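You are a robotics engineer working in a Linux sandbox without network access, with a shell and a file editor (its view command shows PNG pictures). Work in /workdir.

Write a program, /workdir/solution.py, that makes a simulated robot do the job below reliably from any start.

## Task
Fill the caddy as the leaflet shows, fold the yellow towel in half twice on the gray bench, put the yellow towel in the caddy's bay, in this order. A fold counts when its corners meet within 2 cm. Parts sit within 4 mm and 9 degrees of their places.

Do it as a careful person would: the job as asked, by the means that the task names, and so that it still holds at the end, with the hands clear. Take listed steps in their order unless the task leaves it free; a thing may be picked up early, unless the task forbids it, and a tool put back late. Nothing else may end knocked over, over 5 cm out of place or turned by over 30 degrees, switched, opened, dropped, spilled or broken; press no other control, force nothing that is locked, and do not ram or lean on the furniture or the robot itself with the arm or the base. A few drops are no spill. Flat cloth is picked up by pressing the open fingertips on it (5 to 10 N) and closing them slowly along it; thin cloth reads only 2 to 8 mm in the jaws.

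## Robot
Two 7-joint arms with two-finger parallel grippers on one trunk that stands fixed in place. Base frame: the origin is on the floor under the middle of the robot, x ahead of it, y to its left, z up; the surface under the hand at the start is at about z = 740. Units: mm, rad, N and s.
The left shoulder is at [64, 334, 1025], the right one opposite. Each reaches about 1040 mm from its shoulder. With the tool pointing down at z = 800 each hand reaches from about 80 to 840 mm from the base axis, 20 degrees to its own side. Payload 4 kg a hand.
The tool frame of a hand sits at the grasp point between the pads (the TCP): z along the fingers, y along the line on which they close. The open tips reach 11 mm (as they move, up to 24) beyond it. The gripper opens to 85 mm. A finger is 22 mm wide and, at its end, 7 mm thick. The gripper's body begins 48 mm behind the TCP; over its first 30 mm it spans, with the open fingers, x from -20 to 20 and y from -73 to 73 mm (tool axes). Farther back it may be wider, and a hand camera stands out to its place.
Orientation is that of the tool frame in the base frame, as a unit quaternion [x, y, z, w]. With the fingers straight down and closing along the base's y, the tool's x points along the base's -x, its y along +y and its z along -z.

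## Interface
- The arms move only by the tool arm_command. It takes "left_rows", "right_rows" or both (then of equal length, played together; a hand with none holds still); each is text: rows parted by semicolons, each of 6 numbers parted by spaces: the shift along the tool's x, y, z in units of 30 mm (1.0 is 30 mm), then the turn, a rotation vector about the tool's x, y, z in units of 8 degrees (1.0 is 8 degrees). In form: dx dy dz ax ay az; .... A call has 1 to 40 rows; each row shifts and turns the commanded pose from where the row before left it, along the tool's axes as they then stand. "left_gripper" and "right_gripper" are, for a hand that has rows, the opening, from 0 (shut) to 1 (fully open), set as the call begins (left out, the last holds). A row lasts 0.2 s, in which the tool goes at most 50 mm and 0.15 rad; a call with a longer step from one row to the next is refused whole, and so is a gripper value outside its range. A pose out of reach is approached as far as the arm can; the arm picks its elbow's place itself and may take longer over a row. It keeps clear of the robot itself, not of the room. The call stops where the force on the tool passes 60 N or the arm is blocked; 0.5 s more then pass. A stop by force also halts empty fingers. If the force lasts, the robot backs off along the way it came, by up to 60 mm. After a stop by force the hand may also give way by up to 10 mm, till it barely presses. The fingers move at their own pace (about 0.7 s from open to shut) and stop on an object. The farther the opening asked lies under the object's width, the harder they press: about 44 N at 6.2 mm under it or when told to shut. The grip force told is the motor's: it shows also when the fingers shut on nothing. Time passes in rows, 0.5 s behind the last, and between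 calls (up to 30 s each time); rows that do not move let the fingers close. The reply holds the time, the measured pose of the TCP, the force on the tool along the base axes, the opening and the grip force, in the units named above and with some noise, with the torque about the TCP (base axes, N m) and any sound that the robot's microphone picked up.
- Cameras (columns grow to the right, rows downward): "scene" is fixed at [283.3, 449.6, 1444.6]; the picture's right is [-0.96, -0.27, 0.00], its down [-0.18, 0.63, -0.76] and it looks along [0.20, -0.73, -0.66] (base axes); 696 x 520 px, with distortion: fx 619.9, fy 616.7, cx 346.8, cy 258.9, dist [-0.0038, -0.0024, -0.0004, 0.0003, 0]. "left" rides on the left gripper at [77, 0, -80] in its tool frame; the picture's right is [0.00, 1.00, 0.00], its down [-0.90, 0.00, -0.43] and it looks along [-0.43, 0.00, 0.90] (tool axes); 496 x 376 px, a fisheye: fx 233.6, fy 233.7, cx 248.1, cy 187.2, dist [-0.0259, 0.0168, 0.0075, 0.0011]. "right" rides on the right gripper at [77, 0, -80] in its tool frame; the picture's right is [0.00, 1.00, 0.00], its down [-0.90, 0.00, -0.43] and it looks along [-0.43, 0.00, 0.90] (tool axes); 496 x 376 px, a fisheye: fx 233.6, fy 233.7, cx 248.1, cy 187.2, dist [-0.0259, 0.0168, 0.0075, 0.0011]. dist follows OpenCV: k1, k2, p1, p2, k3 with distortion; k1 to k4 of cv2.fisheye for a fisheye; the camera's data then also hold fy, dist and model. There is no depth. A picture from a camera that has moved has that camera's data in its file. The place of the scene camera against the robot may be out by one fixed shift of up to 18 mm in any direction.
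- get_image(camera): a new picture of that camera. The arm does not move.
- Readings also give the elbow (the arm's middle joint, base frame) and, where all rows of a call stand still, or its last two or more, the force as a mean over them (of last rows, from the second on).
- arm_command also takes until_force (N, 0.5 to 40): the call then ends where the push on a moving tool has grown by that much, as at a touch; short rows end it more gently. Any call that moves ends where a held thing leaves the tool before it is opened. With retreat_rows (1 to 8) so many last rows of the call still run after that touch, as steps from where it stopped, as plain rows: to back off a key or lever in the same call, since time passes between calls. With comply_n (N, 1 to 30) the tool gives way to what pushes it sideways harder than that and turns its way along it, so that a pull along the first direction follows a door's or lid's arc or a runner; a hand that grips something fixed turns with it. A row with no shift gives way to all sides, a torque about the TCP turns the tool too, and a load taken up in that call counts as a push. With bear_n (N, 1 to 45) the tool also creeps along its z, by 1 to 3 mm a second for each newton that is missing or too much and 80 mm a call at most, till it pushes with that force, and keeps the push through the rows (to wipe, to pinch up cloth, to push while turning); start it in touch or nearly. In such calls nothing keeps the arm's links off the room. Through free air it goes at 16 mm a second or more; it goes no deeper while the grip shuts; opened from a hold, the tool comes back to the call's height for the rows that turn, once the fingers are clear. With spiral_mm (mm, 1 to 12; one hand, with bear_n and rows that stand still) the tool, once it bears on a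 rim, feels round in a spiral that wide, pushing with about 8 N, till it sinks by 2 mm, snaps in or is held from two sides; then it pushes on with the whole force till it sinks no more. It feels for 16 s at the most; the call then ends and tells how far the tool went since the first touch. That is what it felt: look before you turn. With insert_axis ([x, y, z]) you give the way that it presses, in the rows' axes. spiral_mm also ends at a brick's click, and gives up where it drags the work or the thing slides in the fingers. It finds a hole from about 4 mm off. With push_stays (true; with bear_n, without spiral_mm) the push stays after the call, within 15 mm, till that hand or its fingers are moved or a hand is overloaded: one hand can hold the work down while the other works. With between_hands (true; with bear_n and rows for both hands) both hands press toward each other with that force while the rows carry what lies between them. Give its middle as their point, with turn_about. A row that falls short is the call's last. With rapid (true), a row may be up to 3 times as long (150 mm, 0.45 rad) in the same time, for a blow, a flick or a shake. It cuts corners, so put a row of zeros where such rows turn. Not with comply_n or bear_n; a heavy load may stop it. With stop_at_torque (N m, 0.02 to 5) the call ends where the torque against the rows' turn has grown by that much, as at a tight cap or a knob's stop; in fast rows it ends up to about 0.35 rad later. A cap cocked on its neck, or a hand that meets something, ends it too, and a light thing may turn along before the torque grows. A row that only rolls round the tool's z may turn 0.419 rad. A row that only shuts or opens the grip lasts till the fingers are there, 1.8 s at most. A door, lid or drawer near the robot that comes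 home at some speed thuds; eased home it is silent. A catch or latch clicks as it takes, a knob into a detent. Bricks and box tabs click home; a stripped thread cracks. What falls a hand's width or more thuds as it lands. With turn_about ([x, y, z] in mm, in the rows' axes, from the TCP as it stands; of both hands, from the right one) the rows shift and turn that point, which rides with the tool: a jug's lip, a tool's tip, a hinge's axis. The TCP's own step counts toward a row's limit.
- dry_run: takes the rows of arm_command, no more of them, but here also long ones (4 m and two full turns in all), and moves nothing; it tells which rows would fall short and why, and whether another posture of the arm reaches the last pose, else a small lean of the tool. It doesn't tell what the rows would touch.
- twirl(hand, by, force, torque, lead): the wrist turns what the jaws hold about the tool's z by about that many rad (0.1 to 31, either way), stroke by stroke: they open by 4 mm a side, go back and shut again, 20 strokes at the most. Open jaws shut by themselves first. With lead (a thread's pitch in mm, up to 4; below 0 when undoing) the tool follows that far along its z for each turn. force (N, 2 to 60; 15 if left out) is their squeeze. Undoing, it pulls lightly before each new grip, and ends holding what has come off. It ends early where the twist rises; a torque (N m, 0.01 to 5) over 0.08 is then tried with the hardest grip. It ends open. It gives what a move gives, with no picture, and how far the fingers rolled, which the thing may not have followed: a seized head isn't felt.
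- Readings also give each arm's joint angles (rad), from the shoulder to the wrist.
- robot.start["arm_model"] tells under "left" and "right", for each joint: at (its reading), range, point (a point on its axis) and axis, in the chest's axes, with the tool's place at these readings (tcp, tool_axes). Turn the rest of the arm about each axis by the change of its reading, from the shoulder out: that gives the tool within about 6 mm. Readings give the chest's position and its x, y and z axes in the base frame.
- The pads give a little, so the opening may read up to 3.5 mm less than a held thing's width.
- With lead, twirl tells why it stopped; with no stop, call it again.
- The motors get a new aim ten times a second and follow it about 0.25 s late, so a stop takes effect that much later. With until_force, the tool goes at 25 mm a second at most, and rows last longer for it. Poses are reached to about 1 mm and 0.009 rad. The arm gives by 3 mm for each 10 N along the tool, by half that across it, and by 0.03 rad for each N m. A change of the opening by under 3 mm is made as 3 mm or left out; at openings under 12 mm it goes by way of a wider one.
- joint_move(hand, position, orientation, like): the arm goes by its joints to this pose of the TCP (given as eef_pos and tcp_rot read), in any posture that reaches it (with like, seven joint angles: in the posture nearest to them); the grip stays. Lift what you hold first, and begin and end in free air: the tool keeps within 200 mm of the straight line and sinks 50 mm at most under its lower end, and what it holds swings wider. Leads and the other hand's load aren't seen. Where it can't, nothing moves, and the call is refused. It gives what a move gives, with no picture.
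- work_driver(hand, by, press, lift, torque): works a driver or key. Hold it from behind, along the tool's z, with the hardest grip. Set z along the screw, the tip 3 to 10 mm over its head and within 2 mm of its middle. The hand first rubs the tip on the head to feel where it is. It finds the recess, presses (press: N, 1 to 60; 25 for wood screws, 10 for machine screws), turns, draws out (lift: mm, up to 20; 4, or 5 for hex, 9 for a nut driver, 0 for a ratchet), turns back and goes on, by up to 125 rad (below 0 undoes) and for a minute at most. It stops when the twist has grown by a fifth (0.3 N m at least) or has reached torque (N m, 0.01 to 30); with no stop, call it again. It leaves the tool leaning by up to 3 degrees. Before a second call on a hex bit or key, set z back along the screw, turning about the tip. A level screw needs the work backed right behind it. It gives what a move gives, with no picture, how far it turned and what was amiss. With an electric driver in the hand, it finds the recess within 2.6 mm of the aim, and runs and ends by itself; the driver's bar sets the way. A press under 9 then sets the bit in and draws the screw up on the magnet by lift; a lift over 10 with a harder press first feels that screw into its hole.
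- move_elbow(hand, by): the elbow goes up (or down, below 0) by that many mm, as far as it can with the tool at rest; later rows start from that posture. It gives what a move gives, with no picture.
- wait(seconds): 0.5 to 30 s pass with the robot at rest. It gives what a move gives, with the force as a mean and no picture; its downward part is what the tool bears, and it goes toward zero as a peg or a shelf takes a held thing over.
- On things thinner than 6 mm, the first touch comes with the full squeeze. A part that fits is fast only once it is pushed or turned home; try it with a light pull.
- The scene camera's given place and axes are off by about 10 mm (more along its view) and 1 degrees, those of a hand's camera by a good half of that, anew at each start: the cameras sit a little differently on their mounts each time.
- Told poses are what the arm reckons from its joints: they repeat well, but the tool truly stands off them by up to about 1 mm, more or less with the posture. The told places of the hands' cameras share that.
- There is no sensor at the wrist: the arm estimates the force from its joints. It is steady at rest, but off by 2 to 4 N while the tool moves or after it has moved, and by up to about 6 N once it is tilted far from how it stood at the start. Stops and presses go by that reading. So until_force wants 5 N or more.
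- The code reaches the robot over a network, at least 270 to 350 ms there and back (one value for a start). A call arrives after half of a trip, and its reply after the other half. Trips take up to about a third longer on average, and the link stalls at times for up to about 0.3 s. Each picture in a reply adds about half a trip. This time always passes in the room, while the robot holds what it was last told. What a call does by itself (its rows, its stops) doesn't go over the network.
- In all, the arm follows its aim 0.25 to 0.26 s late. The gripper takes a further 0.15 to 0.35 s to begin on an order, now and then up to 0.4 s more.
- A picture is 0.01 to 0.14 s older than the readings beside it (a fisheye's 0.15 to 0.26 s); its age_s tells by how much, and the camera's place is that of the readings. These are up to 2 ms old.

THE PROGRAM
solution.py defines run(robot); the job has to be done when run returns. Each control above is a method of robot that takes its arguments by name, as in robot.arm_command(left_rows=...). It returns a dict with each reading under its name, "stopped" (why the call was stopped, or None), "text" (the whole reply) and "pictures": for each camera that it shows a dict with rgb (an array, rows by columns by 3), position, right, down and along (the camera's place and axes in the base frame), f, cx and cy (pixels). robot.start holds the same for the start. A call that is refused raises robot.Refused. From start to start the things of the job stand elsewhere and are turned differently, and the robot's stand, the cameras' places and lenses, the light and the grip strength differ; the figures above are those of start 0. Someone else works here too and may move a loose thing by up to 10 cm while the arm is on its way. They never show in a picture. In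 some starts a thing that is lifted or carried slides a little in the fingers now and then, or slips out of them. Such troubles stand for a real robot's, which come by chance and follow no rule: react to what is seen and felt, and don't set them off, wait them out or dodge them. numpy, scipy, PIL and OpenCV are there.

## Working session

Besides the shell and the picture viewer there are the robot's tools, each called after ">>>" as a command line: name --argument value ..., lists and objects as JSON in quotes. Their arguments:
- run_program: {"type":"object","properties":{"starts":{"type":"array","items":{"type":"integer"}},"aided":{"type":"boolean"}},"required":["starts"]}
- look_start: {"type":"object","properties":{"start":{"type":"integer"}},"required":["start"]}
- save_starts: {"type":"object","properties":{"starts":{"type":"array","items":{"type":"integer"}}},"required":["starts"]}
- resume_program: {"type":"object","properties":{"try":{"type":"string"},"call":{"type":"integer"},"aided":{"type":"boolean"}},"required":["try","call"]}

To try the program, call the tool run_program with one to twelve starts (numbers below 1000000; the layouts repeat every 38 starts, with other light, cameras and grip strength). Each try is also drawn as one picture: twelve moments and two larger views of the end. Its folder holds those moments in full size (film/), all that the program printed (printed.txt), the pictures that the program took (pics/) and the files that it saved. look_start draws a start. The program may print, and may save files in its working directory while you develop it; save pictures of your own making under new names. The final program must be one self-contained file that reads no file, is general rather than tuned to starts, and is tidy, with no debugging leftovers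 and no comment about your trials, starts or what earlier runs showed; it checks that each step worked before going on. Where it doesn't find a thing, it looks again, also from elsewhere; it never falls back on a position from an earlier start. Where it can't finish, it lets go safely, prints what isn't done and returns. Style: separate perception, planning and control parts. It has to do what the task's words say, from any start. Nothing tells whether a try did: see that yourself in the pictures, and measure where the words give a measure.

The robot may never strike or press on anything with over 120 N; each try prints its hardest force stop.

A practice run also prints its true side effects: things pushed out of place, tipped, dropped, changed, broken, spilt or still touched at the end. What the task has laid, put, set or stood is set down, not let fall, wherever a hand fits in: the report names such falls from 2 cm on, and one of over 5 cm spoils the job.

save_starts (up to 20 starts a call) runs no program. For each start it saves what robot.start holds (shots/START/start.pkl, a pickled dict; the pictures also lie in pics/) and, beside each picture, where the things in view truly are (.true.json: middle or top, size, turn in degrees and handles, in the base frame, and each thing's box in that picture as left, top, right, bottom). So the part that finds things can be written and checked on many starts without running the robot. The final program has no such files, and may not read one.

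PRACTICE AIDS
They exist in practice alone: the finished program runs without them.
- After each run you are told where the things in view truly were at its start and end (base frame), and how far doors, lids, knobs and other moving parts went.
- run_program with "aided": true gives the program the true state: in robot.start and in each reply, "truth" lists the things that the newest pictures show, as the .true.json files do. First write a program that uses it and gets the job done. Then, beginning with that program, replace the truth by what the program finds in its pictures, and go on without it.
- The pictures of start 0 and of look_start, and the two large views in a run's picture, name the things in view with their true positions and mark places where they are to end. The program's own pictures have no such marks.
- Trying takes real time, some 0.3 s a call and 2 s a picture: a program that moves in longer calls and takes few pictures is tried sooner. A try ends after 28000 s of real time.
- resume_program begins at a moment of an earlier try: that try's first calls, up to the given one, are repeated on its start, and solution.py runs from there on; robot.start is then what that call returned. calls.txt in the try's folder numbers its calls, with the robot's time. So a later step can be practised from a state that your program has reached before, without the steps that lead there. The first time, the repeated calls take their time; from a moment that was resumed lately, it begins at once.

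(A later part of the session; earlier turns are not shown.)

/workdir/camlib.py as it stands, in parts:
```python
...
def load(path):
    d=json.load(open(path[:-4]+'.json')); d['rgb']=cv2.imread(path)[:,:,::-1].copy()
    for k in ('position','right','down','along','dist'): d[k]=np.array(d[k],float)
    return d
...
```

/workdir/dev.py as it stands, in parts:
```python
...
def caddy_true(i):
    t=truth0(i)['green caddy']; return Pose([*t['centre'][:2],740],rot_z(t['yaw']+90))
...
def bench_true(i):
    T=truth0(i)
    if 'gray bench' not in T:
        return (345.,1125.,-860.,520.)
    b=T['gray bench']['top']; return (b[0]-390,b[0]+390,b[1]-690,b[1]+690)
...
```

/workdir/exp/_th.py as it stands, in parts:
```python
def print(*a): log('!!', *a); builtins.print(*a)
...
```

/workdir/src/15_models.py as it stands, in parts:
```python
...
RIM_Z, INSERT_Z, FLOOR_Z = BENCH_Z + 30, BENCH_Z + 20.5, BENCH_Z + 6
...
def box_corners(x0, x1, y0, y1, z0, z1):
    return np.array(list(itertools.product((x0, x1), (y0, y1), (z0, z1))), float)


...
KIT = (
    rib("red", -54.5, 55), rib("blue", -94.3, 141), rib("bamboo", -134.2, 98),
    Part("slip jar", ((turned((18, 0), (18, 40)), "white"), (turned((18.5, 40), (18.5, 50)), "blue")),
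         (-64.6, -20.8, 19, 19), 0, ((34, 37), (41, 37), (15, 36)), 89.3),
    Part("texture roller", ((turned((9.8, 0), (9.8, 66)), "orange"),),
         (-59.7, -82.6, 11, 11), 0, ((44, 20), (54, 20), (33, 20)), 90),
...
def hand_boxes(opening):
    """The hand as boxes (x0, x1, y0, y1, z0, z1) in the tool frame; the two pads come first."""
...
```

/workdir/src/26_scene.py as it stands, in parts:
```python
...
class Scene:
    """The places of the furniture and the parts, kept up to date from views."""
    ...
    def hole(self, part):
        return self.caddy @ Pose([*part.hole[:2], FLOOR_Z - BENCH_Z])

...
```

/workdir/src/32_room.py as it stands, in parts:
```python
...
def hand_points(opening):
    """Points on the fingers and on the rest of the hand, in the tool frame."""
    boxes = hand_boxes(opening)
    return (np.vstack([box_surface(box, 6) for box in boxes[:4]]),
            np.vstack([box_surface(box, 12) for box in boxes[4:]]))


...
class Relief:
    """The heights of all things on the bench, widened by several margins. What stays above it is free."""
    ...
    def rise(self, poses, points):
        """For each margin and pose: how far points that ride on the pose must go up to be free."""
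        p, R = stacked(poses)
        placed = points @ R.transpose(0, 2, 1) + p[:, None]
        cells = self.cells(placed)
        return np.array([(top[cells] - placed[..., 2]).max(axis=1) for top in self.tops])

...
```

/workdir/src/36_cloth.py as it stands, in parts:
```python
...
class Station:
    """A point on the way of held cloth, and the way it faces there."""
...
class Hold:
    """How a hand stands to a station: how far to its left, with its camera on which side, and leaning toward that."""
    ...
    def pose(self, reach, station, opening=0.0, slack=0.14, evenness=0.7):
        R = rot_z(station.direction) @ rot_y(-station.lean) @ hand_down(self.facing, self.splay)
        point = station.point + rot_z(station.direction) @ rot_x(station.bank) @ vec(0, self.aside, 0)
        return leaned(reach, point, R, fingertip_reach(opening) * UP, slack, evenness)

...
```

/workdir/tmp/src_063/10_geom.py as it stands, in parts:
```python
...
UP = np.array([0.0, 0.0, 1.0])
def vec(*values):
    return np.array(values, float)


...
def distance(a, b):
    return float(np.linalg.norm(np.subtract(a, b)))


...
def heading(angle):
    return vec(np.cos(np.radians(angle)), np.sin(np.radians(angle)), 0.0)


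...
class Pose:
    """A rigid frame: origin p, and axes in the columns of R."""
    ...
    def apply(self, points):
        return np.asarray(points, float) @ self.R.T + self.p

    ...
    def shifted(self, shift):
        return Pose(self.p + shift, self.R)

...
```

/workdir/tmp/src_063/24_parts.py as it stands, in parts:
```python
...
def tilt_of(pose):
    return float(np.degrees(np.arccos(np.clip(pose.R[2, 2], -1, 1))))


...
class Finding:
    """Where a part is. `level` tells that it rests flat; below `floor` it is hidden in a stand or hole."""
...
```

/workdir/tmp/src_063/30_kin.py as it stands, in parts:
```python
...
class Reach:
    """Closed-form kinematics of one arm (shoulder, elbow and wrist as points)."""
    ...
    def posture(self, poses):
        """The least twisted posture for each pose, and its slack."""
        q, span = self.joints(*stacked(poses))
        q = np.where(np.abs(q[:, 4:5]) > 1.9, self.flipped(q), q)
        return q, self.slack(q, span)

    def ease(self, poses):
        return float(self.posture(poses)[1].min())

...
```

```bash
cd /workdir && cat src/28_towel.py | sed -n 1,175p; cat tmp/mock.py; cat tmp/uv.py; ls runs | tail -8; for s in 97 1000 1002; do ls runs/064_start$s/pics | tail -3; done
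```

```text
# ============================================================================
# Perception: the towel
# ============================================================================

class Outline:
    """The towel's border as seen from above, as points round it."""

    def __init__(self, border, cut):
        self.border = border
        self.cut = cut  # the points at which it runs out of sight
        moments = cv2.moments(np.float32(border[:, :2]))
        self.area = moments["m00"]
        self.middle = vec(moments["m10"] / self.area, moments["m01"] / self.area, BENCH_Z)

    def farthest_along(self, direction):
        return self.border[(self.border @ heading(direction)).argmax()]

    def index(self, point):
        return np.linalg.norm(self.border - point, axis=1).argmin()

    def stretch(self, start, end):
        """The border's points from one of them to another, the shorter way round."""
        first, last = sorted((self.index(start), self.index(end)))
        return min(self.border[first:last + 1], np.vstack([self.border[last:], self.border[:first + 1]]), key=len)

    def inward(self, point):
        """The direction into the cloth from a point on the border."""
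        around = np.roll(self.border, 25 - self.index(point), axis=0)[:51]
        chord = around[-12:].mean(axis=0) - around[:12].mean(axis=0)
        return bearing(chord) + 90

    def side(self, frame, half):
        """The straight line, as a point and its outward normal, along the side at x = half[0] of a frame."""
        x, y, _ = frame.local(self.border).T
        on_side = (x > 0) & (np.abs(y) < half[1] - 16)
        slope, offset = least_squares(lambda line: np.polyval(line, y[on_side]) - x[on_side], [0, half[0]],
                                      loss="soft_l1").x
        return frame.apply(vec(offset, 0, 0)), frame.R @ unit(vec(1, -slope, 0))

    def panel(self, direction):
        """The four-sided figure that fits the border, facing about in a direction."""
        centre, size, turn = cv2.minAreaRect(np.float32(self.border[:, :2]))
        first = round(wrap(direction - turn) / 90)
        sides = [self.side(Pose([*centre, BENCH_Z], rot_z(turn + 90 * k)), np.roll(size, k) / 2)
                 for k in range(first, first + 4)]
        corners = [np.linalg.solve([n, m, UP], [n @ p, m @ q, BENCH_Z])
                   for (p, n), (q, m) in zip(sides, sides[1:] + sides[:1])]
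        beyond = np.array([(self.border - p) @ n for p, n in sides[1:] + sides[:1]])
        strays = np.where(beyond == beyond.max(axis=0), np.abs(beyond), 0).max(axis=1)
        blunts = [distance(corner, self.border[self.index(corner)]) for corner in corners]
        return Panel(np.array(corners), strays, np.array(blunts))


@dataclass
class Panel:
    """Cloth that lies as a rectangle, more or less."""
    corners: np.ndarray  # far left, near left, near right, far right
    strays: np.ndarray   # how far the border leaves the side that follows each corner
    blunts: np.ndarray   # how far the cloth falls short of each corner

    @property
    def middle(self):
        return self.corners.mean(axis=0)

    @property
    def direction(self):
        return bearing(self.corners[0] - self.corners[1] + self.corners[3] - self.corners[2])

    @property
    def lengths(self):
        """The lengths of its left and right sides."""
        return vec(distance(*self.corners[:2]), distance(*self.corners[2:]))

    @property
    def widths(self):
        """The lengths of its far and near sides."""
        return vec(distance(*self.corners[::3]), distance(*self.corners[1:3]))


def is_yellow(view, depth):
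    """Mask of the pixels that are at least so deep a yellow."""
    red, blue, _ = cv2.split(view.tone)
    return (blue < -depth) & (red > -0.16) & (red < 0.44)


def glare(view):
    """Each pixel's green as a share of the picture's brightest, at which level sunlit things bleach out."""
    green = cv2.GaussianBlur(view.rgb[..., 1], (0, 0), 0.7)
    return green / np.percentile(green[view.clear > 0], 99.7)


def is_towel(view, scene):
    """1 on the pixels that show the towel, 0 on those where glare may have bleached it, -1 on the others."""
    _, green, blue = cv2.split(cv2.GaussianBlur(view.rgb, (0, 0), 0.7))
    bench = (view.fit("bench") > 3) & (view.clear > 0)
    tint = green - blue - (np.median((green - blue)[bench]) if bench.any() else 25)
    sure = is_yellow(view, 0.22) | (is_yellow(view, 0) & (glare(view) > 0.85) & (tint > 19))
    others = scene.lookalikes(view, "bamboo") | view.cover(scene.part_shapes(), 3)
    return np.select([others, sure, (glare(view) > 0.9) & (tint > -6)], [-1, 1, 0], -1)


def largest_contour(mask):
    """The cells (column, row) round the largest patch of a mask."""
    contours = cv2.findContours(mask, cv2.RETR_EXTERNAL, cv2.CHAIN_APPROX_NONE)[0]
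    return max(contours, key=cv2.contourArea, default=np.zeros((1, 1, 2), np.int32))[:, 0]


def snapped(contour, yellowness):
    """The cells (column, row) of a contour, each moved across it to where the yellow begins."""
    along = unit(np.roll(contour, -4, axis=0) - np.roll(contour, 4, axis=0))
    inward, offsets = along[:, ::-1] * (1, -1), np.arange(-3, 3.1, 0.5)
    profiles = sample(yellowness, contour[:, None] + inward[:, None] * offsets[:, None])
    slope = np.gradient(cv2.GaussianBlur(profiles, (5, 5), 1.2), axis=1)
    return contour + inward * peak_offsets(slope, offsets, slope.argmax(axis=1))[0][:, None]


def find_towel(views, scene, height):
    """The outline of the towel, taken to lie this high over the bench, or None."""
    x0, _, y0, y1 = scene.bench
    grid, level = Grid(x0 - 5, x0 + 620, y0 + 350, y1 + 5, 1.5), BENCH_Z + height
    votes = grid.blend(views, [is_towel(view, scene) for view in views], level)
    green, blue = (grid.blend(views, [view.rgb[..., k] for view in views], level) for k in (1, 2))
    unseen = grid.blend(views, [1.0] * len(views), level) < 0.5
    seeds = np.int32(np.select([cv2.erode(votes, disc(2)) > 0.5, unseen | (votes < -0.5)], [2, 1], 0))
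    edges = cv2.GaussianBlur(cv2.merge([green, blue, 2 * (green - blue)]), (0, 0), 1)
    cloth = np.uint8(cv2.watershed(np.uint8(np.clip(edges, 0, 255)), seeds) == 2)
    cloth = cv2.morphologyEx(cv2.morphologyEx(cloth, cv2.MORPH_OPEN, disc(1)), cv2.MORPH_CLOSE, disc(3))
    hull = np.zeros_like(cloth)
    fill_hull(hull, largest_contour(cloth), 1)
    bleached = (votes > -0.5) & (grid.blend(views, [glare(view) for view in views], level) > 0.92)
    contour = largest_contour(cloth | (hull & cv2.morphologyEx(hull & (cloth | bleached), cv2.MORPH_OPEN, disc(5))))
    if cv2.contourArea(contour) * grid.step ** 2 < 4000:
        return None
    cells = snapped(contour, green - blue)
    border = np.c_[grid.origin + grid.step * cells[:, ::-1], np.full(len(cells), BENCH_Z)]
    return Outline(border, border[cv2.dilate(np.uint8(unseen), disc(3))[contour[:, 1], contour[:, 0]] > 0])


def silhouette(view):
    """Mask of the towel against the room, whose wood is redder; a thin tip may be little yellower than the wall."""
    red, blue, _ = cv2.split(view.tone)
    lemon, lit = -blue - 2 * red, cv2.GaussianBlur(view.rgb[..., 0], (0, 0), 0.7)
    sure = np.uint8(is_yellow(view, 0.22) & (lemon > 0.06) & (lit > 55))
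    near, around = (cv2.dilate(sure, disc(radius)) > 0 for radius in (16, 30))
    wall = np.median(blue[around & ~near]) if sure.any() else 0.0
    pale = near & is_yellow(view, np.clip(0.09 - wall, 0.05, 0.22)) & (lemon > -0.03) & (lit > 32)
    return cv2.fillPoly(np.zeros_like(red), [largest_contour(cv2.dilate(np.uint8(pale), disc(1)))], 1)


def hanging_length(view, top):
    """About how far the towel hangs down from a point."""
    x, y, z = view.rays(np.argwhere(silhouette(view))[:, ::-1]).T
    offset = top - view.camera.p
    return np.clip(offset[2] - (z / np.hypot(x, y)).min() * np.hypot(*offset[:2]), 200, 400)


def hanging_tip(views, top, bite):
    """The point `bite` into the lowest tip of the towel that hangs from a point, or None.

    The towel is what is left of the space there after each view has carved away what it shows empty;
    a true tip, unlike an edge of that leftover, looks pointed in every view.
    """
    points = top + np.moveaxis(np.mgrid[-128:129:4, -128:129:4, -420:-130:3], 0, -1).reshape(65, -1, 3)
    votes = pointed = 0
    for view in views:
        mask, pixels = silhouette(view), view.project(points)
        votes = votes + sample((4 * mask - 3) * view.clear, pixels)
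        pointed = pointed + sample(np.maximum(1 - 2 * cv2.GaussianBlur(mask, (0, 0), 6), 0), pixels) / len(views)
    towel = points[votes > 1.5]
    if len(towel) < 300:
        return None
    tip = towel[(150 * pointed[votes > 1.5] - towel[:, 2]).argmax()]
    around = towel[np.linalg.norm(towel - tip, axis=1) < 26]
    return tip + bite * unit(around.mean(axis=0) + 4 * UP - tip)

import sys; sys.path.insert(0,'/workdir')
from dev import *
def segd(a,b,c,d):
    s=np.linspace(0,1,12)[:,None]; return np.linalg.norm((a+(b-a)*s)[:,None]-(c+(d-c)*s)[None],axis=2).min()
def links(reach,pose):
    w=pose.p-reach.hand*pose.R[:,2]; t=w-reach.shoulder; d=min(np.linalg.norm(t),734.9); al=unit(t)
    rise=np.arccos((reach.upper**2+d*d-reach.fore**2)/(2*reach.upper*d)); e=reach.shoulder+reach.upper*(np.cos(rise)*al+np.sin(rise)*unit(UP-al*al[2]))
    return [(reach.shoulder,e,55),(e,w,50),(w,pose.backed(110).p,46),(pose.backed(110).p,pose.p,20),(pose.apply(vec(40,0,-105)),pose.apply(vec(80,0,-105)),22)]
class Fake(Outline):
    def __init__(s,corners):
        c=np.array(corners); b=np.vstack([np.linspace(p,q,int(distance(p,q)/1.5),endpoint=False) for p,q in zip(c,np.roll(c,-1,0))])
        Outline.__init__(s,b,[])
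        assert s.area>0
def rect(c,d,l,w): return Fake([c+rot_z(d)@vec(a*l/2,b*w/2,0) for a,b in ((1,1),(-1,1),(-1,-1),(1,-1))])
class MRig(Rig):
    def __init__(s,st):
        class R: pass
        R.start=st; s.robot=R; s.reading=dict(st); s.left,s.right=Arm(s,'left'),Arm(s,'right'); s.tag=''; s.stats={}
        for a in (s.left,s.right): s.put(a,PARKED[a.side],a.reach.posture([PARKED[a.side]])[0][0]); s.reading[a.side+'_finger_force']=40; s.reading[a.side+"_width"]=4
    def put(s,a,p,q):
        s.reading.update({a.side+'_eef_pos':p.p,a.side+'_tcp_rot':Rotation.from_matrix(p.R).as_quat(),a.side+'_joint angles':q,a.side+'_elbow':[0,0,2000]}); a.aim=p
    def play(s,paths,opening=None,settle=1,**o):
        st=s.stats.setdefault(s.tag,[9,999,0,0]); n=len(next(iter(paths.values()))); st[3]+=0.2*(n+settle)+1
        if o.get('until_force')==6: n=max(1,n//3)
        for k in range(n):
            for a,path in paths.items():
                sl,q=a.reach.follow([path[k]],a.joints); old=st[0]; st[0]=min(st[0],sl); s.put(a,path[k],q)
                if sl<0<=old: print('  SLACK',s.tag,sys._getframe(2).f_code.co_name,sys._getframe(3).f_code.co_name,a.side,k,n,path[k].p,path[k].R[:,2],round(path[k].yaw),q)
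                if 'bear_n' in o: st[2]=max(st[2],np.degrees(np.arccos(-path[k].R[2,2])))
            oc=st[1]
            if k%2==0: st[1]=min(st[1],min(segd(a,b,c,d)-r-r2 for a,b,r in links(s.left.reach,s.left.aim) for c,d,r2 in links(s.right.reach,s.right.aim)))
            if st[1]<10<=oc: print('  CLEAR',s.tag,sys._getframe(2).f_code.co_name,k,n,s.left.aim.p,s.left.aim.R[:,2],s.right.aim.p,s.right.aim.R[:,2])
Arm.look=lambda s:None
def regroup(s,goal,onward=None): print('REGROUP',s.side,s.rig.tag); s.rig.put(s,goal,s.reach.posture([goal])[0][0])
Arm.regroup=regroup
Q=[]
LL=[]
import dev; dev.hanging_length=lambda v,t: np.clip(LL[-1]+19,200,400); dev.hanging_tip=lambda v,top,b: top-vec(20,10,LL.pop()); dev.find_towel=lambda *a: Q.pop(0)()
def sim(i,swap=False):
    rig=MRig(pickle.load(open(f'shots/{i}/start.pkl','rb'))); be=bench_true(i); C=caddy_true(i)
    if i==21: be=(395,1175,-810,570)
    if i==24: be=(245,1025,-910,470)
    sc=Scene(be,C,Pose([500,-700,740]),Pose([be[0]+570,be[2]+690,740])); F=Folder(rig,sc); S=F.site
    A,B=TOWEL[::-1] if not swap else TOWEL
    tw=at_height(truth0(i)['yellow towel']['centre'],740)
    rig.tag='fetch'; Q[:]=[lambda:rect(tw,30,150,150)]; F.fetch()
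    for tag,shape in (('openR',[S.at(330,60),S.at(240,210),S.at(110,200),S.at(170,70)]),('openL',[S.at(330,160),S.at(240,410),S.at(110,200),S.at(170,170)])):
        rig.tag=tag; F.rest(F.left); Q[:]=[lambda:Fake([S.at(290,390),S.at(80,180),S.at(290,0)])]; LL[:]=[380,100,100,200,100,100]
        F.openings=0; F.open_out(Fake(shape))
    for k in range(2):
        rig.tag='relay'+'NRF'[k]; Q[:]=[lambda:0]*9; Q[0]=lambda:rect(F.place,0,A,B); F.rest(F.left); o=F.look(F.place,400,3); F.lay_anew(list(hems(o))[k])
    for tag,d,l,w in (('fold1',0,A-36,B),('fold2',28,B,A/2),('stow',0,B/2,A/2),('end',-90,B/2,A/2)):
        rig.tag=tag; Q[0]=lambda:rect(F.place,d,l,w); F.advance()
    print(i,S.corner[:2].round(),' '.join(f'{k} {v[0]:.2f}/{v[1]:.0f}/{v[2]:.0f}' for k,v in rig.stats.items()), [round(v[3]) for v in rig.stats.values()] if i==3 else '')
for f in [0]:
    dev.watch_caddy=lambda *a:0
    for i in eval(sys.argv[1]): sim(i,len(sys.argv)>2)
import sys; sys.path.insert(0,'/workdir')
from dev import *
# uv.py cols scale crop run:name,name
ims=[];L=[]
for a in sys.argv[4:]:
    run,ns=a.split(':')
    for n in ns.split(','):
        f=glob.glob(f'runs/{run}/pics/{n}_*.png')[0]; im=loadpic(f)['rgb']
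        x0,x1,y0,y1=eval(sys.argv[3]); ims.append(im[y0:y1,x0:x1]); L.append(f'{run[9:]} {n}')
show(ims,int(sys.argv[1]),float(sys.argv[2]),L)
063_start64
063_start76
063_start85
063_start97
064_start1000
064_start1001
064_start1002
064_start97
368_right.png
370_right.json
370_right.png
469_right.png
472_right.json
472_right.png
433_right.png
435_right.json
435_right.png
```

```bash
cd /workdir && cat src/32_room.py; sed -n 1,200p src/30_kin.py | grep -n "def \|class "; grep -n "def hand_down" -A8 src/10_geom.py; grep -n "def hand_boxes" -A32 src/15_models.py
```

```text
# ============================================================================
# Planning: room for the hand
# ============================================================================

def box_surface(box, spacing):
    axes = [np.linspace(low, high, int(np.ceil((high - low) / spacing)) + 1) for low, high in np.reshape(box, (3, 2))]
    points = np.stack(np.meshgrid(*axes, indexing="ij"), axis=-1)
    shell = np.ones(points.shape[:3], bool)
    shell[1:-1, 1:-1, 1:-1] = False
    return points[shell]


@lru_cache(maxsize=None)
def hand_points(opening):
    """Points on the fingers and on the rest of the hand, in the tool frame."""
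    boxes = hand_boxes(opening)
    return (np.vstack([box_surface(box, 6) for box in boxes[:4]]),
            np.vstack([box_surface(box, 12) for box in boxes[4:]]))


def load_points(part, held, tool):
    """Points on a held part in the tool frame, and on where it would hang after sliding down in the fingers."""
    points = held.apply(box_surface(part.bounds, 12))
    return np.vstack([points, points - LONGEST_SLIDE * tool.R[2]])


class Relief:
    """The heights of all things on the bench, widened by several margins. What stays above it is free."""

    MARGINS = (1.0, 4.0, 8.0, 14.0)

    def __init__(self, scene, without=None, extra=()):
        self.grid = Grid(0, 1300, -1200, 800, 2.0)
        top = np.full(self.grid.x.shape, BENCH_Z, np.float32)
        shapes = [*scene.furniture(), *scene.part_shapes(without), *extra]
        for shape in sorted(shapes, key=lambda shape: shape[:, 2].max()):
            fill_hull(top, ((shape[:, :2] - self.grid.origin) / 2)[:, ::-1], float(shape[:, 2].max()))
        walls = (self.grid.x > scene.bench[1] - 15) | (self.grid.y < scene.bench[2] + 15)
        self.tops = [np.where(walls, WALL_TOP, cv2.dilate(top, disc(margin / 2))) for margin in self.MARGINS]

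    def cells(self, points):
        index = np.clip(np.round((points[..., :2] - self.grid.origin) / 2), 0, np.subtract(self.grid.x.shape, 1))
        return tuple(np.moveaxis(index.astype(int), -1, 0))

    def rise(self, poses, points):
        """For each margin and pose: how far points that ride on the pose must go up to be free."""
        p, R = stacked(poses)
        placed = points @ R.transpose(0, 2, 1) + p[:, None]
        cells = self.cells(placed)
        return np.array([(top[cells] - placed[..., 2]).max(axis=1) for top in self.tops])

    def free_spots(self, scene, count=7):
        """Points of flat, bare tops with room round them, the handiest first; none on the towel's side."""
        inner = scene.on_bench(self.grid.points(BENCH_Z), 15) & (self.grid.y < scene.caddy.p[1] + CADDY_HALF[1])
        room = sum(2 * cv2.distanceTransform(np.uint8(inner & (self.tops[0] == level)), cv2.DIST_L2, 3)
                   for level in (BENCH_Z, BOARD_Z, FLOOR_Z))
        away = np.hypot(self.grid.x - HANDY_PLACE[0], self.grid.y - HANDY_PLACE[1])
        score = np.where(room > 45, np.minimum(room, 85) - 0.2 * away, -np.inf)
        for _ in range(count):
            cell = np.unravel_index(score.argmax(), score.shape)
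            yield self.grid.place(*cell, self.tops[0][cell])
            score[np.hypot(self.grid.x - self.grid.x[cell], self.grid.y - self.grid.y[cell]) < 100] = -np.inf


def leg_over(reach, relief, start, goal, now, points):
    """Poses up, across and down to a goal that keep points of the tool frame over everything."""
    height = min(start.p[2], goal.p[2])
    for _ in range(3):
        stops = [pose.at_height(max(pose.p[2], height)) for pose in (start, goal)]
        across = [stops[0]] + reach.way(stops[0], stops[1:], now, 20.0)[0]
        lifts = relief.rise(across, points)[-1] + 12
        if lifts.max() < 1:
            return [stop for stop, end in zip(stops, (start, goal)) if stop.p[2] > end.p[2] + 1] + [goal]
        height = max(pose.p[2] + lift for pose, lift in zip(across, lifts) if lift > 0)
    return None


def route(reach, relief, start, goal, now, opening, load=None, least_slack=-0.03):
    """A dense path to a goal that keeps the hand and its load over everything, or None if the arm has none."""
    points = np.vstack([*hand_points(round(opening)), *([] if load is None else [load])])
    middle = between(start, goal, 2)[0]
    inward = unit(at_height(reach.shoulder - middle.p, 0))
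    neutral = hand_down(bearing(middle.R[:, 1]) + 90)
    best = (least_slack, None)
    for via in (None, Pose(middle.p, neutral), Pose(middle.p + 110 * inward, neutral), middle.shifted(-90 * inward)):
        ends = [start, goal] if via is None else [start, via.at_height(max(via.p[2], 900)), goal]
        legs = [leg_over(reach, relief, a, b, now, points) for a, b in zip(ends, ends[1:])]
        if all(legs):
            path, slack = reach.way(start, sum(legs, []), now)
            if slack > 0.03:
                return path
            best = max(best, (slack, path), key=lambda entry: entry[0])
    return best[1]


def overhead_poses(reach, pose):
    """Poses in reach, high enough to swing the hand freely, over a pose or drawn in from it."""
    inward = unit(at_height(reach.shoulder - pose.p, 0))
    for pull in (0, 70, 140, 210, -80):
        high = pose.shifted(pull * inward).at_height(max(pose.p[2], SAFE_Z))
        if reach.ease([high]) > 0.1:
            yield high


5:class Reach:
8:    def __init__(self, model, chest):
18:    def joints(self, p, R, swivel=0.0):
41:    def slack(self, q, span):
47:    def flipped(self, q):
53:    def posture(self, poses):
59:    def ease(self, poses):
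62:    def follow(self, poses, now):
72:    def way(self, start, goals, now, step=48.0):
84:def stacked(poses):
88:def between(start, end, count, long_way=False):
95:def swing_and_roll(start, end, long_way=False):
101:def rows_needed(start, end, step, long_way=False, turn=0.14):
63:def hand_down(facing, lean=0.0):
64-    """Tool axes with the fingers down and the camera on the side `facing`.
65-
66-    A positive lean swings the fingers toward that side and the camera up.
67-    """
68-    return rot_z(facing) @ rot_y(-lean) @ np.diag([1.0, -1.0, -1.0])
69-
70-
71-class Pose:
142:def hand_boxes(opening):
143-    """The hand as boxes (x0, x1, y0, y1, z0, z1) in the tool frame; the two pads come first."""
144-    gap, tip = opening / 2, fingertip_reach(opening)
145-    finger = [(-11, 11, gap, gap + 7, tip - 38, tip),
146-              (-7.5, 7.5, gap + 7, gap + 13.5, tip - 38, tip - 6),
147-              (-19, 19, gap, gap + 34, tip - 54, tip - 38),
148-              (-19, 19, min(gap, 22), min(gap + 54, 73), -100, tip - 54)]
149-    boxes = [box for x0, x1, y0, y1, z0, z1 in finger
150-             for box in ((x0, x1, y0, y1, z0, z1), (x0, x1, -y1, -y0, z0, z1))]
151-    return np.array(boxes + [(-19, 19, -45, 45, -100, -48), (-58, -30, -19, 19, -120, -80),
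152-                             (35, 98, -17, 17, -125, -84), (30, 80, -48, 48, -175, -136),
153-                             (-36, 36, -38, 38, -260, -98), (-48, 48, -48, 48, -360, -260)], float)
154-
155-
```

```bash
cd /workdir && python3 tmp/uv.py 3 1.6 80,420,20,320 064_start97:370 064_start1000:472 064_start1002:435; python3 - <<'E'
exec(open('dev.py').read())
for i in range(38):
    C=caddy_true(i); print(i, C.p[:2].round(), round(C.yaw), C.apply(vec(100,25,0))[:2].round(), round(distance(C.apply(vec(100,25,6)),vec(64,334,1025))), end=' | ')
E
```

```text
0 [ 531. -200.] 1 [ 631. -173.] 810 | 1 [ 492. -258.] 10 [ 586. -216.] 808 | 2 [ 509. -322.] -3 [ 610. -302.] 884 | 3 [ 558. -109.] -17 [ 661. -114.] 797 | 4 [ 421. -172.] -3 [ 522. -152.] 724 | 5 [ 455. -274.] 8 [ 551. -235.] 799 | 6 [ 516. -273.] -3 [ 617. -253.] 854 | 7 [ 610. -217.] 6 [ 707. -182.] 870 | 8 [ 664. -323.] -6 [ 766. -309.] 992 | 9 [ 516. -207.] 10 [ 610. -165.] 791 | 10 [ 598. -179.] 0 [ 698. -154.] 847 | 11 [ 601. -213.] -3 [ 702. -193.] 874 | 12 [ 459. -243.] -11 [ 562. -238.] 808 | 13 [ 468. -142.] -6 [ 570. -128.] 740 | 14 [ 550. -224.] -2 [ 651. -203.] 843 | 15 [ 515. -375.] 0 [ 615. -350.] 922 | 16 [ 627. -218.] 7 [ 723. -181.] 882 | 17 [ 594. -255.] -2 [ 695. -234.] 893 | 18 [ 623. -326.] -9 [ 726. -317.] 969 | 19 [ 445. -270.] 8 [ 541. -231.] 790 | 20 [ 454. -315.] 12 [ 547. -270.] 822 | 21 [ 605. -115.] 13 [697. -68.] 800 | 22 [ 501. -236.] 4 [ 599. -204.] 808 | 23 [ 516. -298.] 2 [ 615. -270.] 864 | 24 [ 480. -236.] -2 [ 581. -215.] 804 | 25 [ 506. -218.] 3 [ 605. -188.] 801 | 26 [ 486. -245.] -10 [ 589. -238.] 825 | 27 [ 535. -357.] -3 [ 636. -337.] 925 | 28 [ 502. -176.] 12 [ 595. -131.] 759 | 29 [ 567. -318.] -26 [ 668. -339.] 947 | 30 [ 510. -322.] 0 [ 610. -297.] 880 | 31 [ 423.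 -220.] 10 [ 517. -178.] 738 | 32 [ 574. -333.] -6 [ 676. -319.] 937 | 33 [ 446. -288.] -2 [ 547. -267.] 819 | 34 [ 521. -278.] -17 [ 624. -283.] 879 | 35 [ 484. -227.] -8 [ 587. -216.] 808 | 36 [ 552. -257.] 5 [ 649. -223.] 855 | 37 [ 605. -171.] 11 [ 698. -127.] 833 | 
```

View /workdir/tmp/m.png

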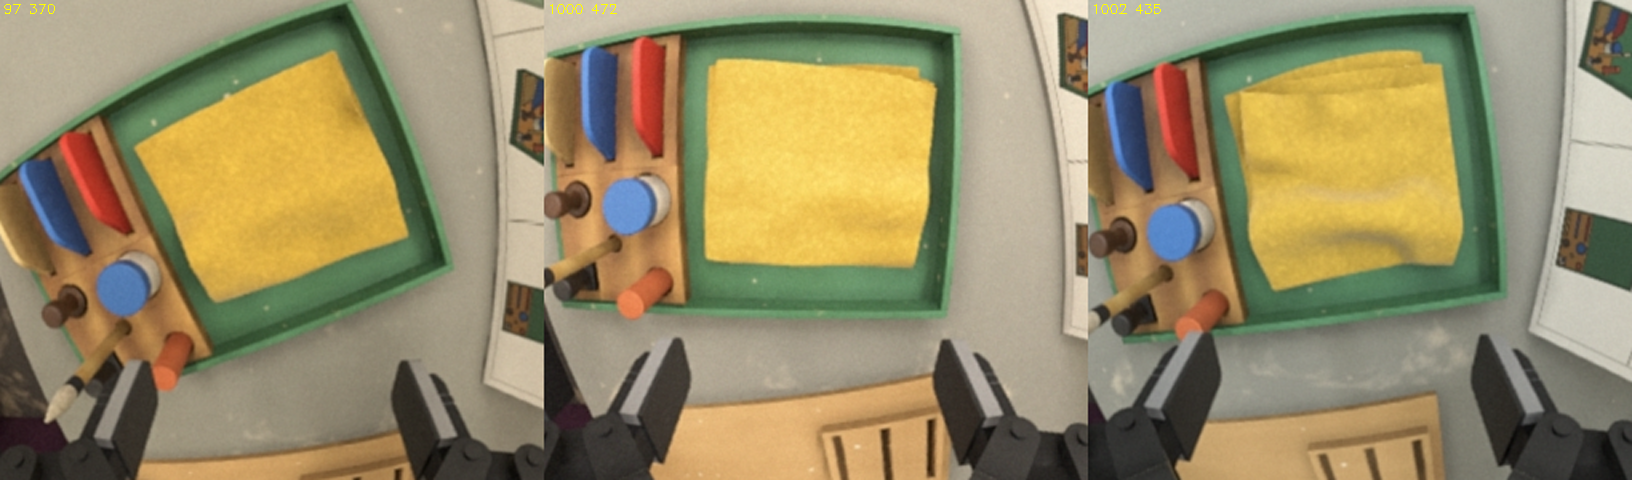

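```bash
cd /workdir && cp -r src tmp/src_064 && cat > tmp/st.py <<'E'
exec(open('dev.py').read())
import sys
def lowest(pose): return min(pose.apply(box_corners(*pad))[:, 2].min() for pad in hand_boxes(0)[:2])
def cloud(p): return p.apply(np.vstack(hand_points(0)))
from scipy.spatial import cKDTree
for base,facing in ((25,20),(25,45),(20,0)):
  print('base',base,'facing',facing)
  for i in (4,31,0,14,2,15,29,18,8,21,3,20):
    st=pickle.load(open(f'shots/{i}/start.pkl','rb')); L,R=[Reach(st['arm_model'][s],np.array(st['chest position'],float)) for s in ('left','right')]
    C=caddy_true(i); be=bench_true(i); sc=Scene(be,C,Pose([500,-700,740]),Pose([be[0]+570,be[2]+690,740]))
    for p in KIT: sc.parts[p]=Finding(sc.hole(p),0,False)
    rel=Relief(sc); out=[]
    S=Station(C.apply(vec(108,15,6)),C.yaw-90)
    P=Hold(0,facing,base).pose(L,S); P=P.shifted((FLOOR_Z+3-lowest(P))*UP)
    ends=[P.shifted(-d*heading(S.direction)) for d in range(0,80,2)]
    r=rel.rise(ends,np.vstack(hand_points(0)))[1]
    ymax=15+2*int(np.argmax(r>-1))
    Q=Hold(0,0,-15).pose(R,Station(C.apply(vec(108,-62,8)),C.yaw-90))
    gap=cKDTree(cloud(P)).query(cloud(Q))[0].min()
    print(i,'lean',round(180-tilt_of(P)),'ymax',ymax,'slack',round(L.ease([P]),2),round(L.ease([P.shifted(60*UP)]),2),'right lean',round(180-tilt_of(Q)),round(R.ease([Q]),2),'room',rel.rise([Q],np.vstack(hand_points(0)))[:,0].round(),'gap',round(gap),L.posture([P])[0][0].round(1),R.posture([Q])[0][0].round(1))
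E
python3 tmp/st.py
```

```text
base 25 facing 20
4 lean 25 ymax 75 slack 1.1 1.13 right lean 15 0.73 room [1. 1. 1. 1.] gap 9 [ 0.7  0.9  0.   1.4 -0.5  0.5  1. ] [ 0.   0.8  0.   1.8 -0.5  0.6 -1.3]
31 lean 25 ymax 75 slack 1.1 1.13 right lean 15 0.85 room [1. 1. 1. 1.] gap 9 [ 0.8  0.9 -0.   1.4 -0.3  0.4  0.5] [-0.   0.8  0.   1.7 -0.4  0.8 -1.1]
0 lean 25 ymax 75 slack 0.77 0.71 right lean 15 1.13 room [1. 1. 1. 1.] gap 9 [ 0.6  1.1 -0.   1.  -0.4  0.7  0.8] [-0.   0.9  0.   1.3 -0.3  0.9 -1.3]
14 lean 25 ymax 75 slack 0.39 0.34 right lean 15 1.1 room [1. 1. 1. 1.] gap 9 [ 0.6  1.2  0.   0.7 -0.3  0.9  0.8] [-0.1  1.   0.   1.3 -0.3  0.9 -1.3]
2 lean 28 ymax 75 slack 0.18 0.14 right lean 15 1.12 room [1. 1. 1. 1.] gap 17 [ 0.8  1.3  0.   0.5 -0.3  0.9  0.6] [-0.3  0.9  0.   1.4 -0.3  0.9 -1.2]
15 lean 32 ymax 75 slack 0.16 0.12 right lean 15 1.02 room [1. 1. 1. 1.] gap 18 [ 0.9  1.3  0.   0.5 -0.1  0.7  0.4] [-0.3  1.   0.   1.3 -0.3  1.  -1.1]
29 lean 39 ymax 73 slack 0.16 0.14 right lean 15 1.13 room [1. 1. 1. 1.] gap 18 [ 0.8  1.4 -0.   0.5 -0.3  0.6  1.2] [-0.3  0.9  0.   1.4 -0.4  0.8 -1.5]
18 lean 44 ymax 67 slack 0.18 0.17 right lean 15 0.62 room [1. 1. 1. 1.] gap 33 [ 0.8  1.4 -0.   0.5 -0.1  0.5  0.8] [-0.2  1.1  0.   0.9 -0.3  1.2 -1.4]
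8 lean 49 ymax 65 slack 0.16 0.18 right lean 15 0.15 room [1. 1. 1. 1.] gap 44 [ 0.7  1.4 -0.   0.5 -0.   0.4  0.7] [-0.2  1.3  0.   0.5 -0.3  1.4 -1.4]
21 lean 25 ymax 75 slack 0.9 0.84 right lean 15 0.38 room [1. 1. 1. 1.] gap 9 [ 0.5  1.1  0.   1.  -0.4  0.7  0.8] [ 0.1  1.2  0.   0.7 -0.3  1.3 -1.4]
3 lean 25 ymax 75 slack 0.52 0.47 right lean 15 1.11 room [1. 1. 1. 1.] gap 9 [ 0.5  1.2  0.   0.8 -0.5  1.   1.3] [ 0.1  0.9 -0.   1.4 -0.4  0.8 -1.7]
20 lean 25 ymax 75 slack 0.83 0.78 right lean 15 1.03 room [1. 1. 1. 1.] gap 9 [ 0.9  1.1 -0.   1.  -0.1  0.6  0.2] [-0.2  0.9  0.   1.5 -0.3  0.9 -1. ]
base 25 facing 45
4 lean 25 ymax 75 slack 1.02 1.05 right lean 15 0.73 room [1. 1. 1. 1.] gap 13 [ 0.8  0.9 -0.   1.5 -0.1  0.3  0.1] [ 0.   0.8  0.   1.8 -0.5  0.6 -1.3]
31 lean 25 ymax 75 slack 1.11 1.13 right lean 15 0.85 room [1. 1. 1. 1.] gap 13 [ 0.9  0.9 -0.   1.4  0.3  0.4 -0.6] [-0.   0.8  0.   1.7 -0.4  0.8 -1.1]
0 lean 25 ymax 75 slack 0.96 0.9 right lean 15 1.13 room [1. 1. 1. 1.] gap 13 [ 0.7  1.1 -0.   1.1 -0.   0.6  0.1] [-0.   0.9  0.   1.3 -0.3  0.9 -1.3]
14 lean 25 ymax 75 slack 0.61 0.56 right lean 15 1.1 room [1. 1. 1. 1.] gap 13 [ 0.7  1.2 -0.   0.9 -0.1  0.7  0.1] [-0.1  1.   0.   1.3 -0.3  0.9 -1.3]
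2 lean 25 ymax 75 slack 0.19 0.14 right lean 15 1.12 room [1. 1. 1. 1.] gap 13 [ 0.9  1.3  0.   0.5  0.   0.9 -0. ] [-0.3  0.9  0.   1.4 -0.3  0.9 -1.2]
15 lean 34 ymax 75 slack 0.24 0.21 right lean 15 1.02 room [1. 1. 1. 1.] gap 30 [ 0.9  1.3  0.   0.6  0.1  0.7 -0.2] [-0.3  1.   0.   1.3 -0.3  1.  -1.1]
29 lean 38 ymax 75 slack 0.15 0.13 right lean 15 1.13 room [1. 1. 1. 1.] gap 19 [ 0.8  1.4 -0.   0.5 -0.2  0.6  0.6] [-0.3  0.9  0.   1.4 -0.4  0.8 -1.5]
18 lean 43 ymax 71 slack 0.15 0.14 right lean 15 0.62 room [1. 1. 1. 1.] gap 41 [ 0.7  1.4 -0.   0.5 -0.2  0.5  0.3] [-0.2  1.1  0.   0.9 -0.3  1.2 -1.4]
8 lean 49 ymax 51 slack 0.16 0.17 right lean 15 0.15 room [1. 1. 1. 1.] gap 48 [ 0.7  1.4 -0.   0.5 -0.1  0.4  0.3] [-0.2  1.3  0.   0.5 -0.3  1.4 -1.4]
21 lean 25 ymax 75 slack 1.06 1.0 right lean 15 0.38 room [1. 1. 1. 1.] gap 13 [ 0.6  1.  -0.   1.1  0.   0.5 -0. ] [ 0.1  1.2  0.   0.7 -0.3  1.3 -1.4]
3 lean 25 ymax 75 slack 0.95 0.89 right lean 15 1.11 room [1. 1. 1. 1.] gap 13 [ 0.6  1.1 -0.   1.1 -0.4  0.6  0.8] [ 0.1  0.9 -0.   1.4 -0.4  0.8 -1.7]
20 lean 25 ymax 75 slack 0.76 0.71 right lean 15 1.03 room [1. 1. 1. 1.] gap 13 [ 1.   1.1 -0.   1.   0.3  0.7 -0.5] [-0.2  0.9  0.   1.5 -0.3  0.9 -1. ]
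base 20 facing 0
4 lean 20 ymax 77 slack 1.2 1.13 right lean 15 0.73 room [1. 1. 1. 1.] gap 5 [ 0.7  1.  -0.   1.2 -0.4  0.8  1.2] [ 0.   0.8  0.   1.8 -0.5  0.6 -1.3]
31 lean 20 ymax 77 slack 1.21 1.18 right lean 15 0.85 room [1. 1. 1. 1.] gap 5 [ 0.7  1.  -0.   1.2 -0.3  0.7  0.9] [-0.   0.8  0.   1.7 -0.4  0.8 -1.1]
0 lean 20 ymax 79 slack 0.27 0.2 right lean 15 1.13 room [1. 1. 1. 1.] gap 5 [ 0.6  1.3  0.   0.6 -0.3  1.1  1.1] [-0.   0.9  0.   1.3 -0.3  0.9 -1.3]
14 lean 21 ymax 77 slack 0.16 0.1 right lean 15 1.1 room [1. 1. 1. 1.] gap 4 [ 0.6  1.3 -0.   0.5 -0.3  1.1  1.1] [-0.1  1.   0.   1.3 -0.3  0.9 -1.3]
2 lean 26 ymax 77 slack 0.15 0.1 right lean 15 1.12 room [1. 1. 1. 1.] gap 8 [ 0.8  1.3 -0.   0.5 -0.2  0.9  1. ] [-0.3  0.9  0.   1.4 -0.3  0.9 -1.2]
15 lean 34 ymax 63 slack 0.22 0.19 right lean 15 1.02 room [1. 1. 1. 1.] gap 24 [ 0.8  1.3 -0.   0.6 -0.2  0.7  0.9] [-0.3  1.   0.   1.3 -0.3  1.  -1.1]
29 lean 40 ymax 57 slack 0.17 0.15 right lean 15 1.13 room [1. 1. 1. 1.] gap 34 [ 0.8  1.4 -0.   0.5 -0.4  0.6  1.6] [-0.3  0.9  0.   1.4 -0.4  0.8 -1.5]
18 lean 44 ymax 53 slack 0.18 0.18 right lean 15 0.62 room [1. 1. 1. 1.] gap 44 [ 0.8  1.4  0.   0.5 -0.1  0.5  1.2] [-0.2  1.1  0.   0.9 -0.3  1.2 -1.4]
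8 lean 50 ymax 45 slack 0.16 0.17 right lean 15 0.15 room [1. 1. 1. 1.] gap 57 [ 0.7  1.4  0.   0.5 -0.3  0.4  1.3] [-0.2  1.3  0.   0.5 -0.3  1.4 -1.4]
21 lean 20 ymax 77 slack 0.4 0.34 right lean 15 0.38 room [1. 1. 1. 1.] gap 5 [ 0.4  1.2 -0.   0.7 -0.3  1.   1. ] [ 0.1  1.2  0.   0.7 -0.3  1.3 -1.4]
3 lean 20 ymax 77 slack 0.17 0.11 right lean 15 1.11 room [1. 1. 1. 1.] gap 4 [ 0.5  1.3 -0.   0.5 -0.4  1.2  1.5] [ 0.1  0.9 -0.   1.4 -0.4  0.8 -1.7]
20 lean 20 ymax 77 slack 0.43 0.36 right lean 15 1.03 room [1. 1. 1. 1.] gap 5 [ 0.8  1.2  0.   0.7 -0.2  0.9  0.7] [-0.2  0.9  0.   1.5 -0.3  0.9 -1. ]
```

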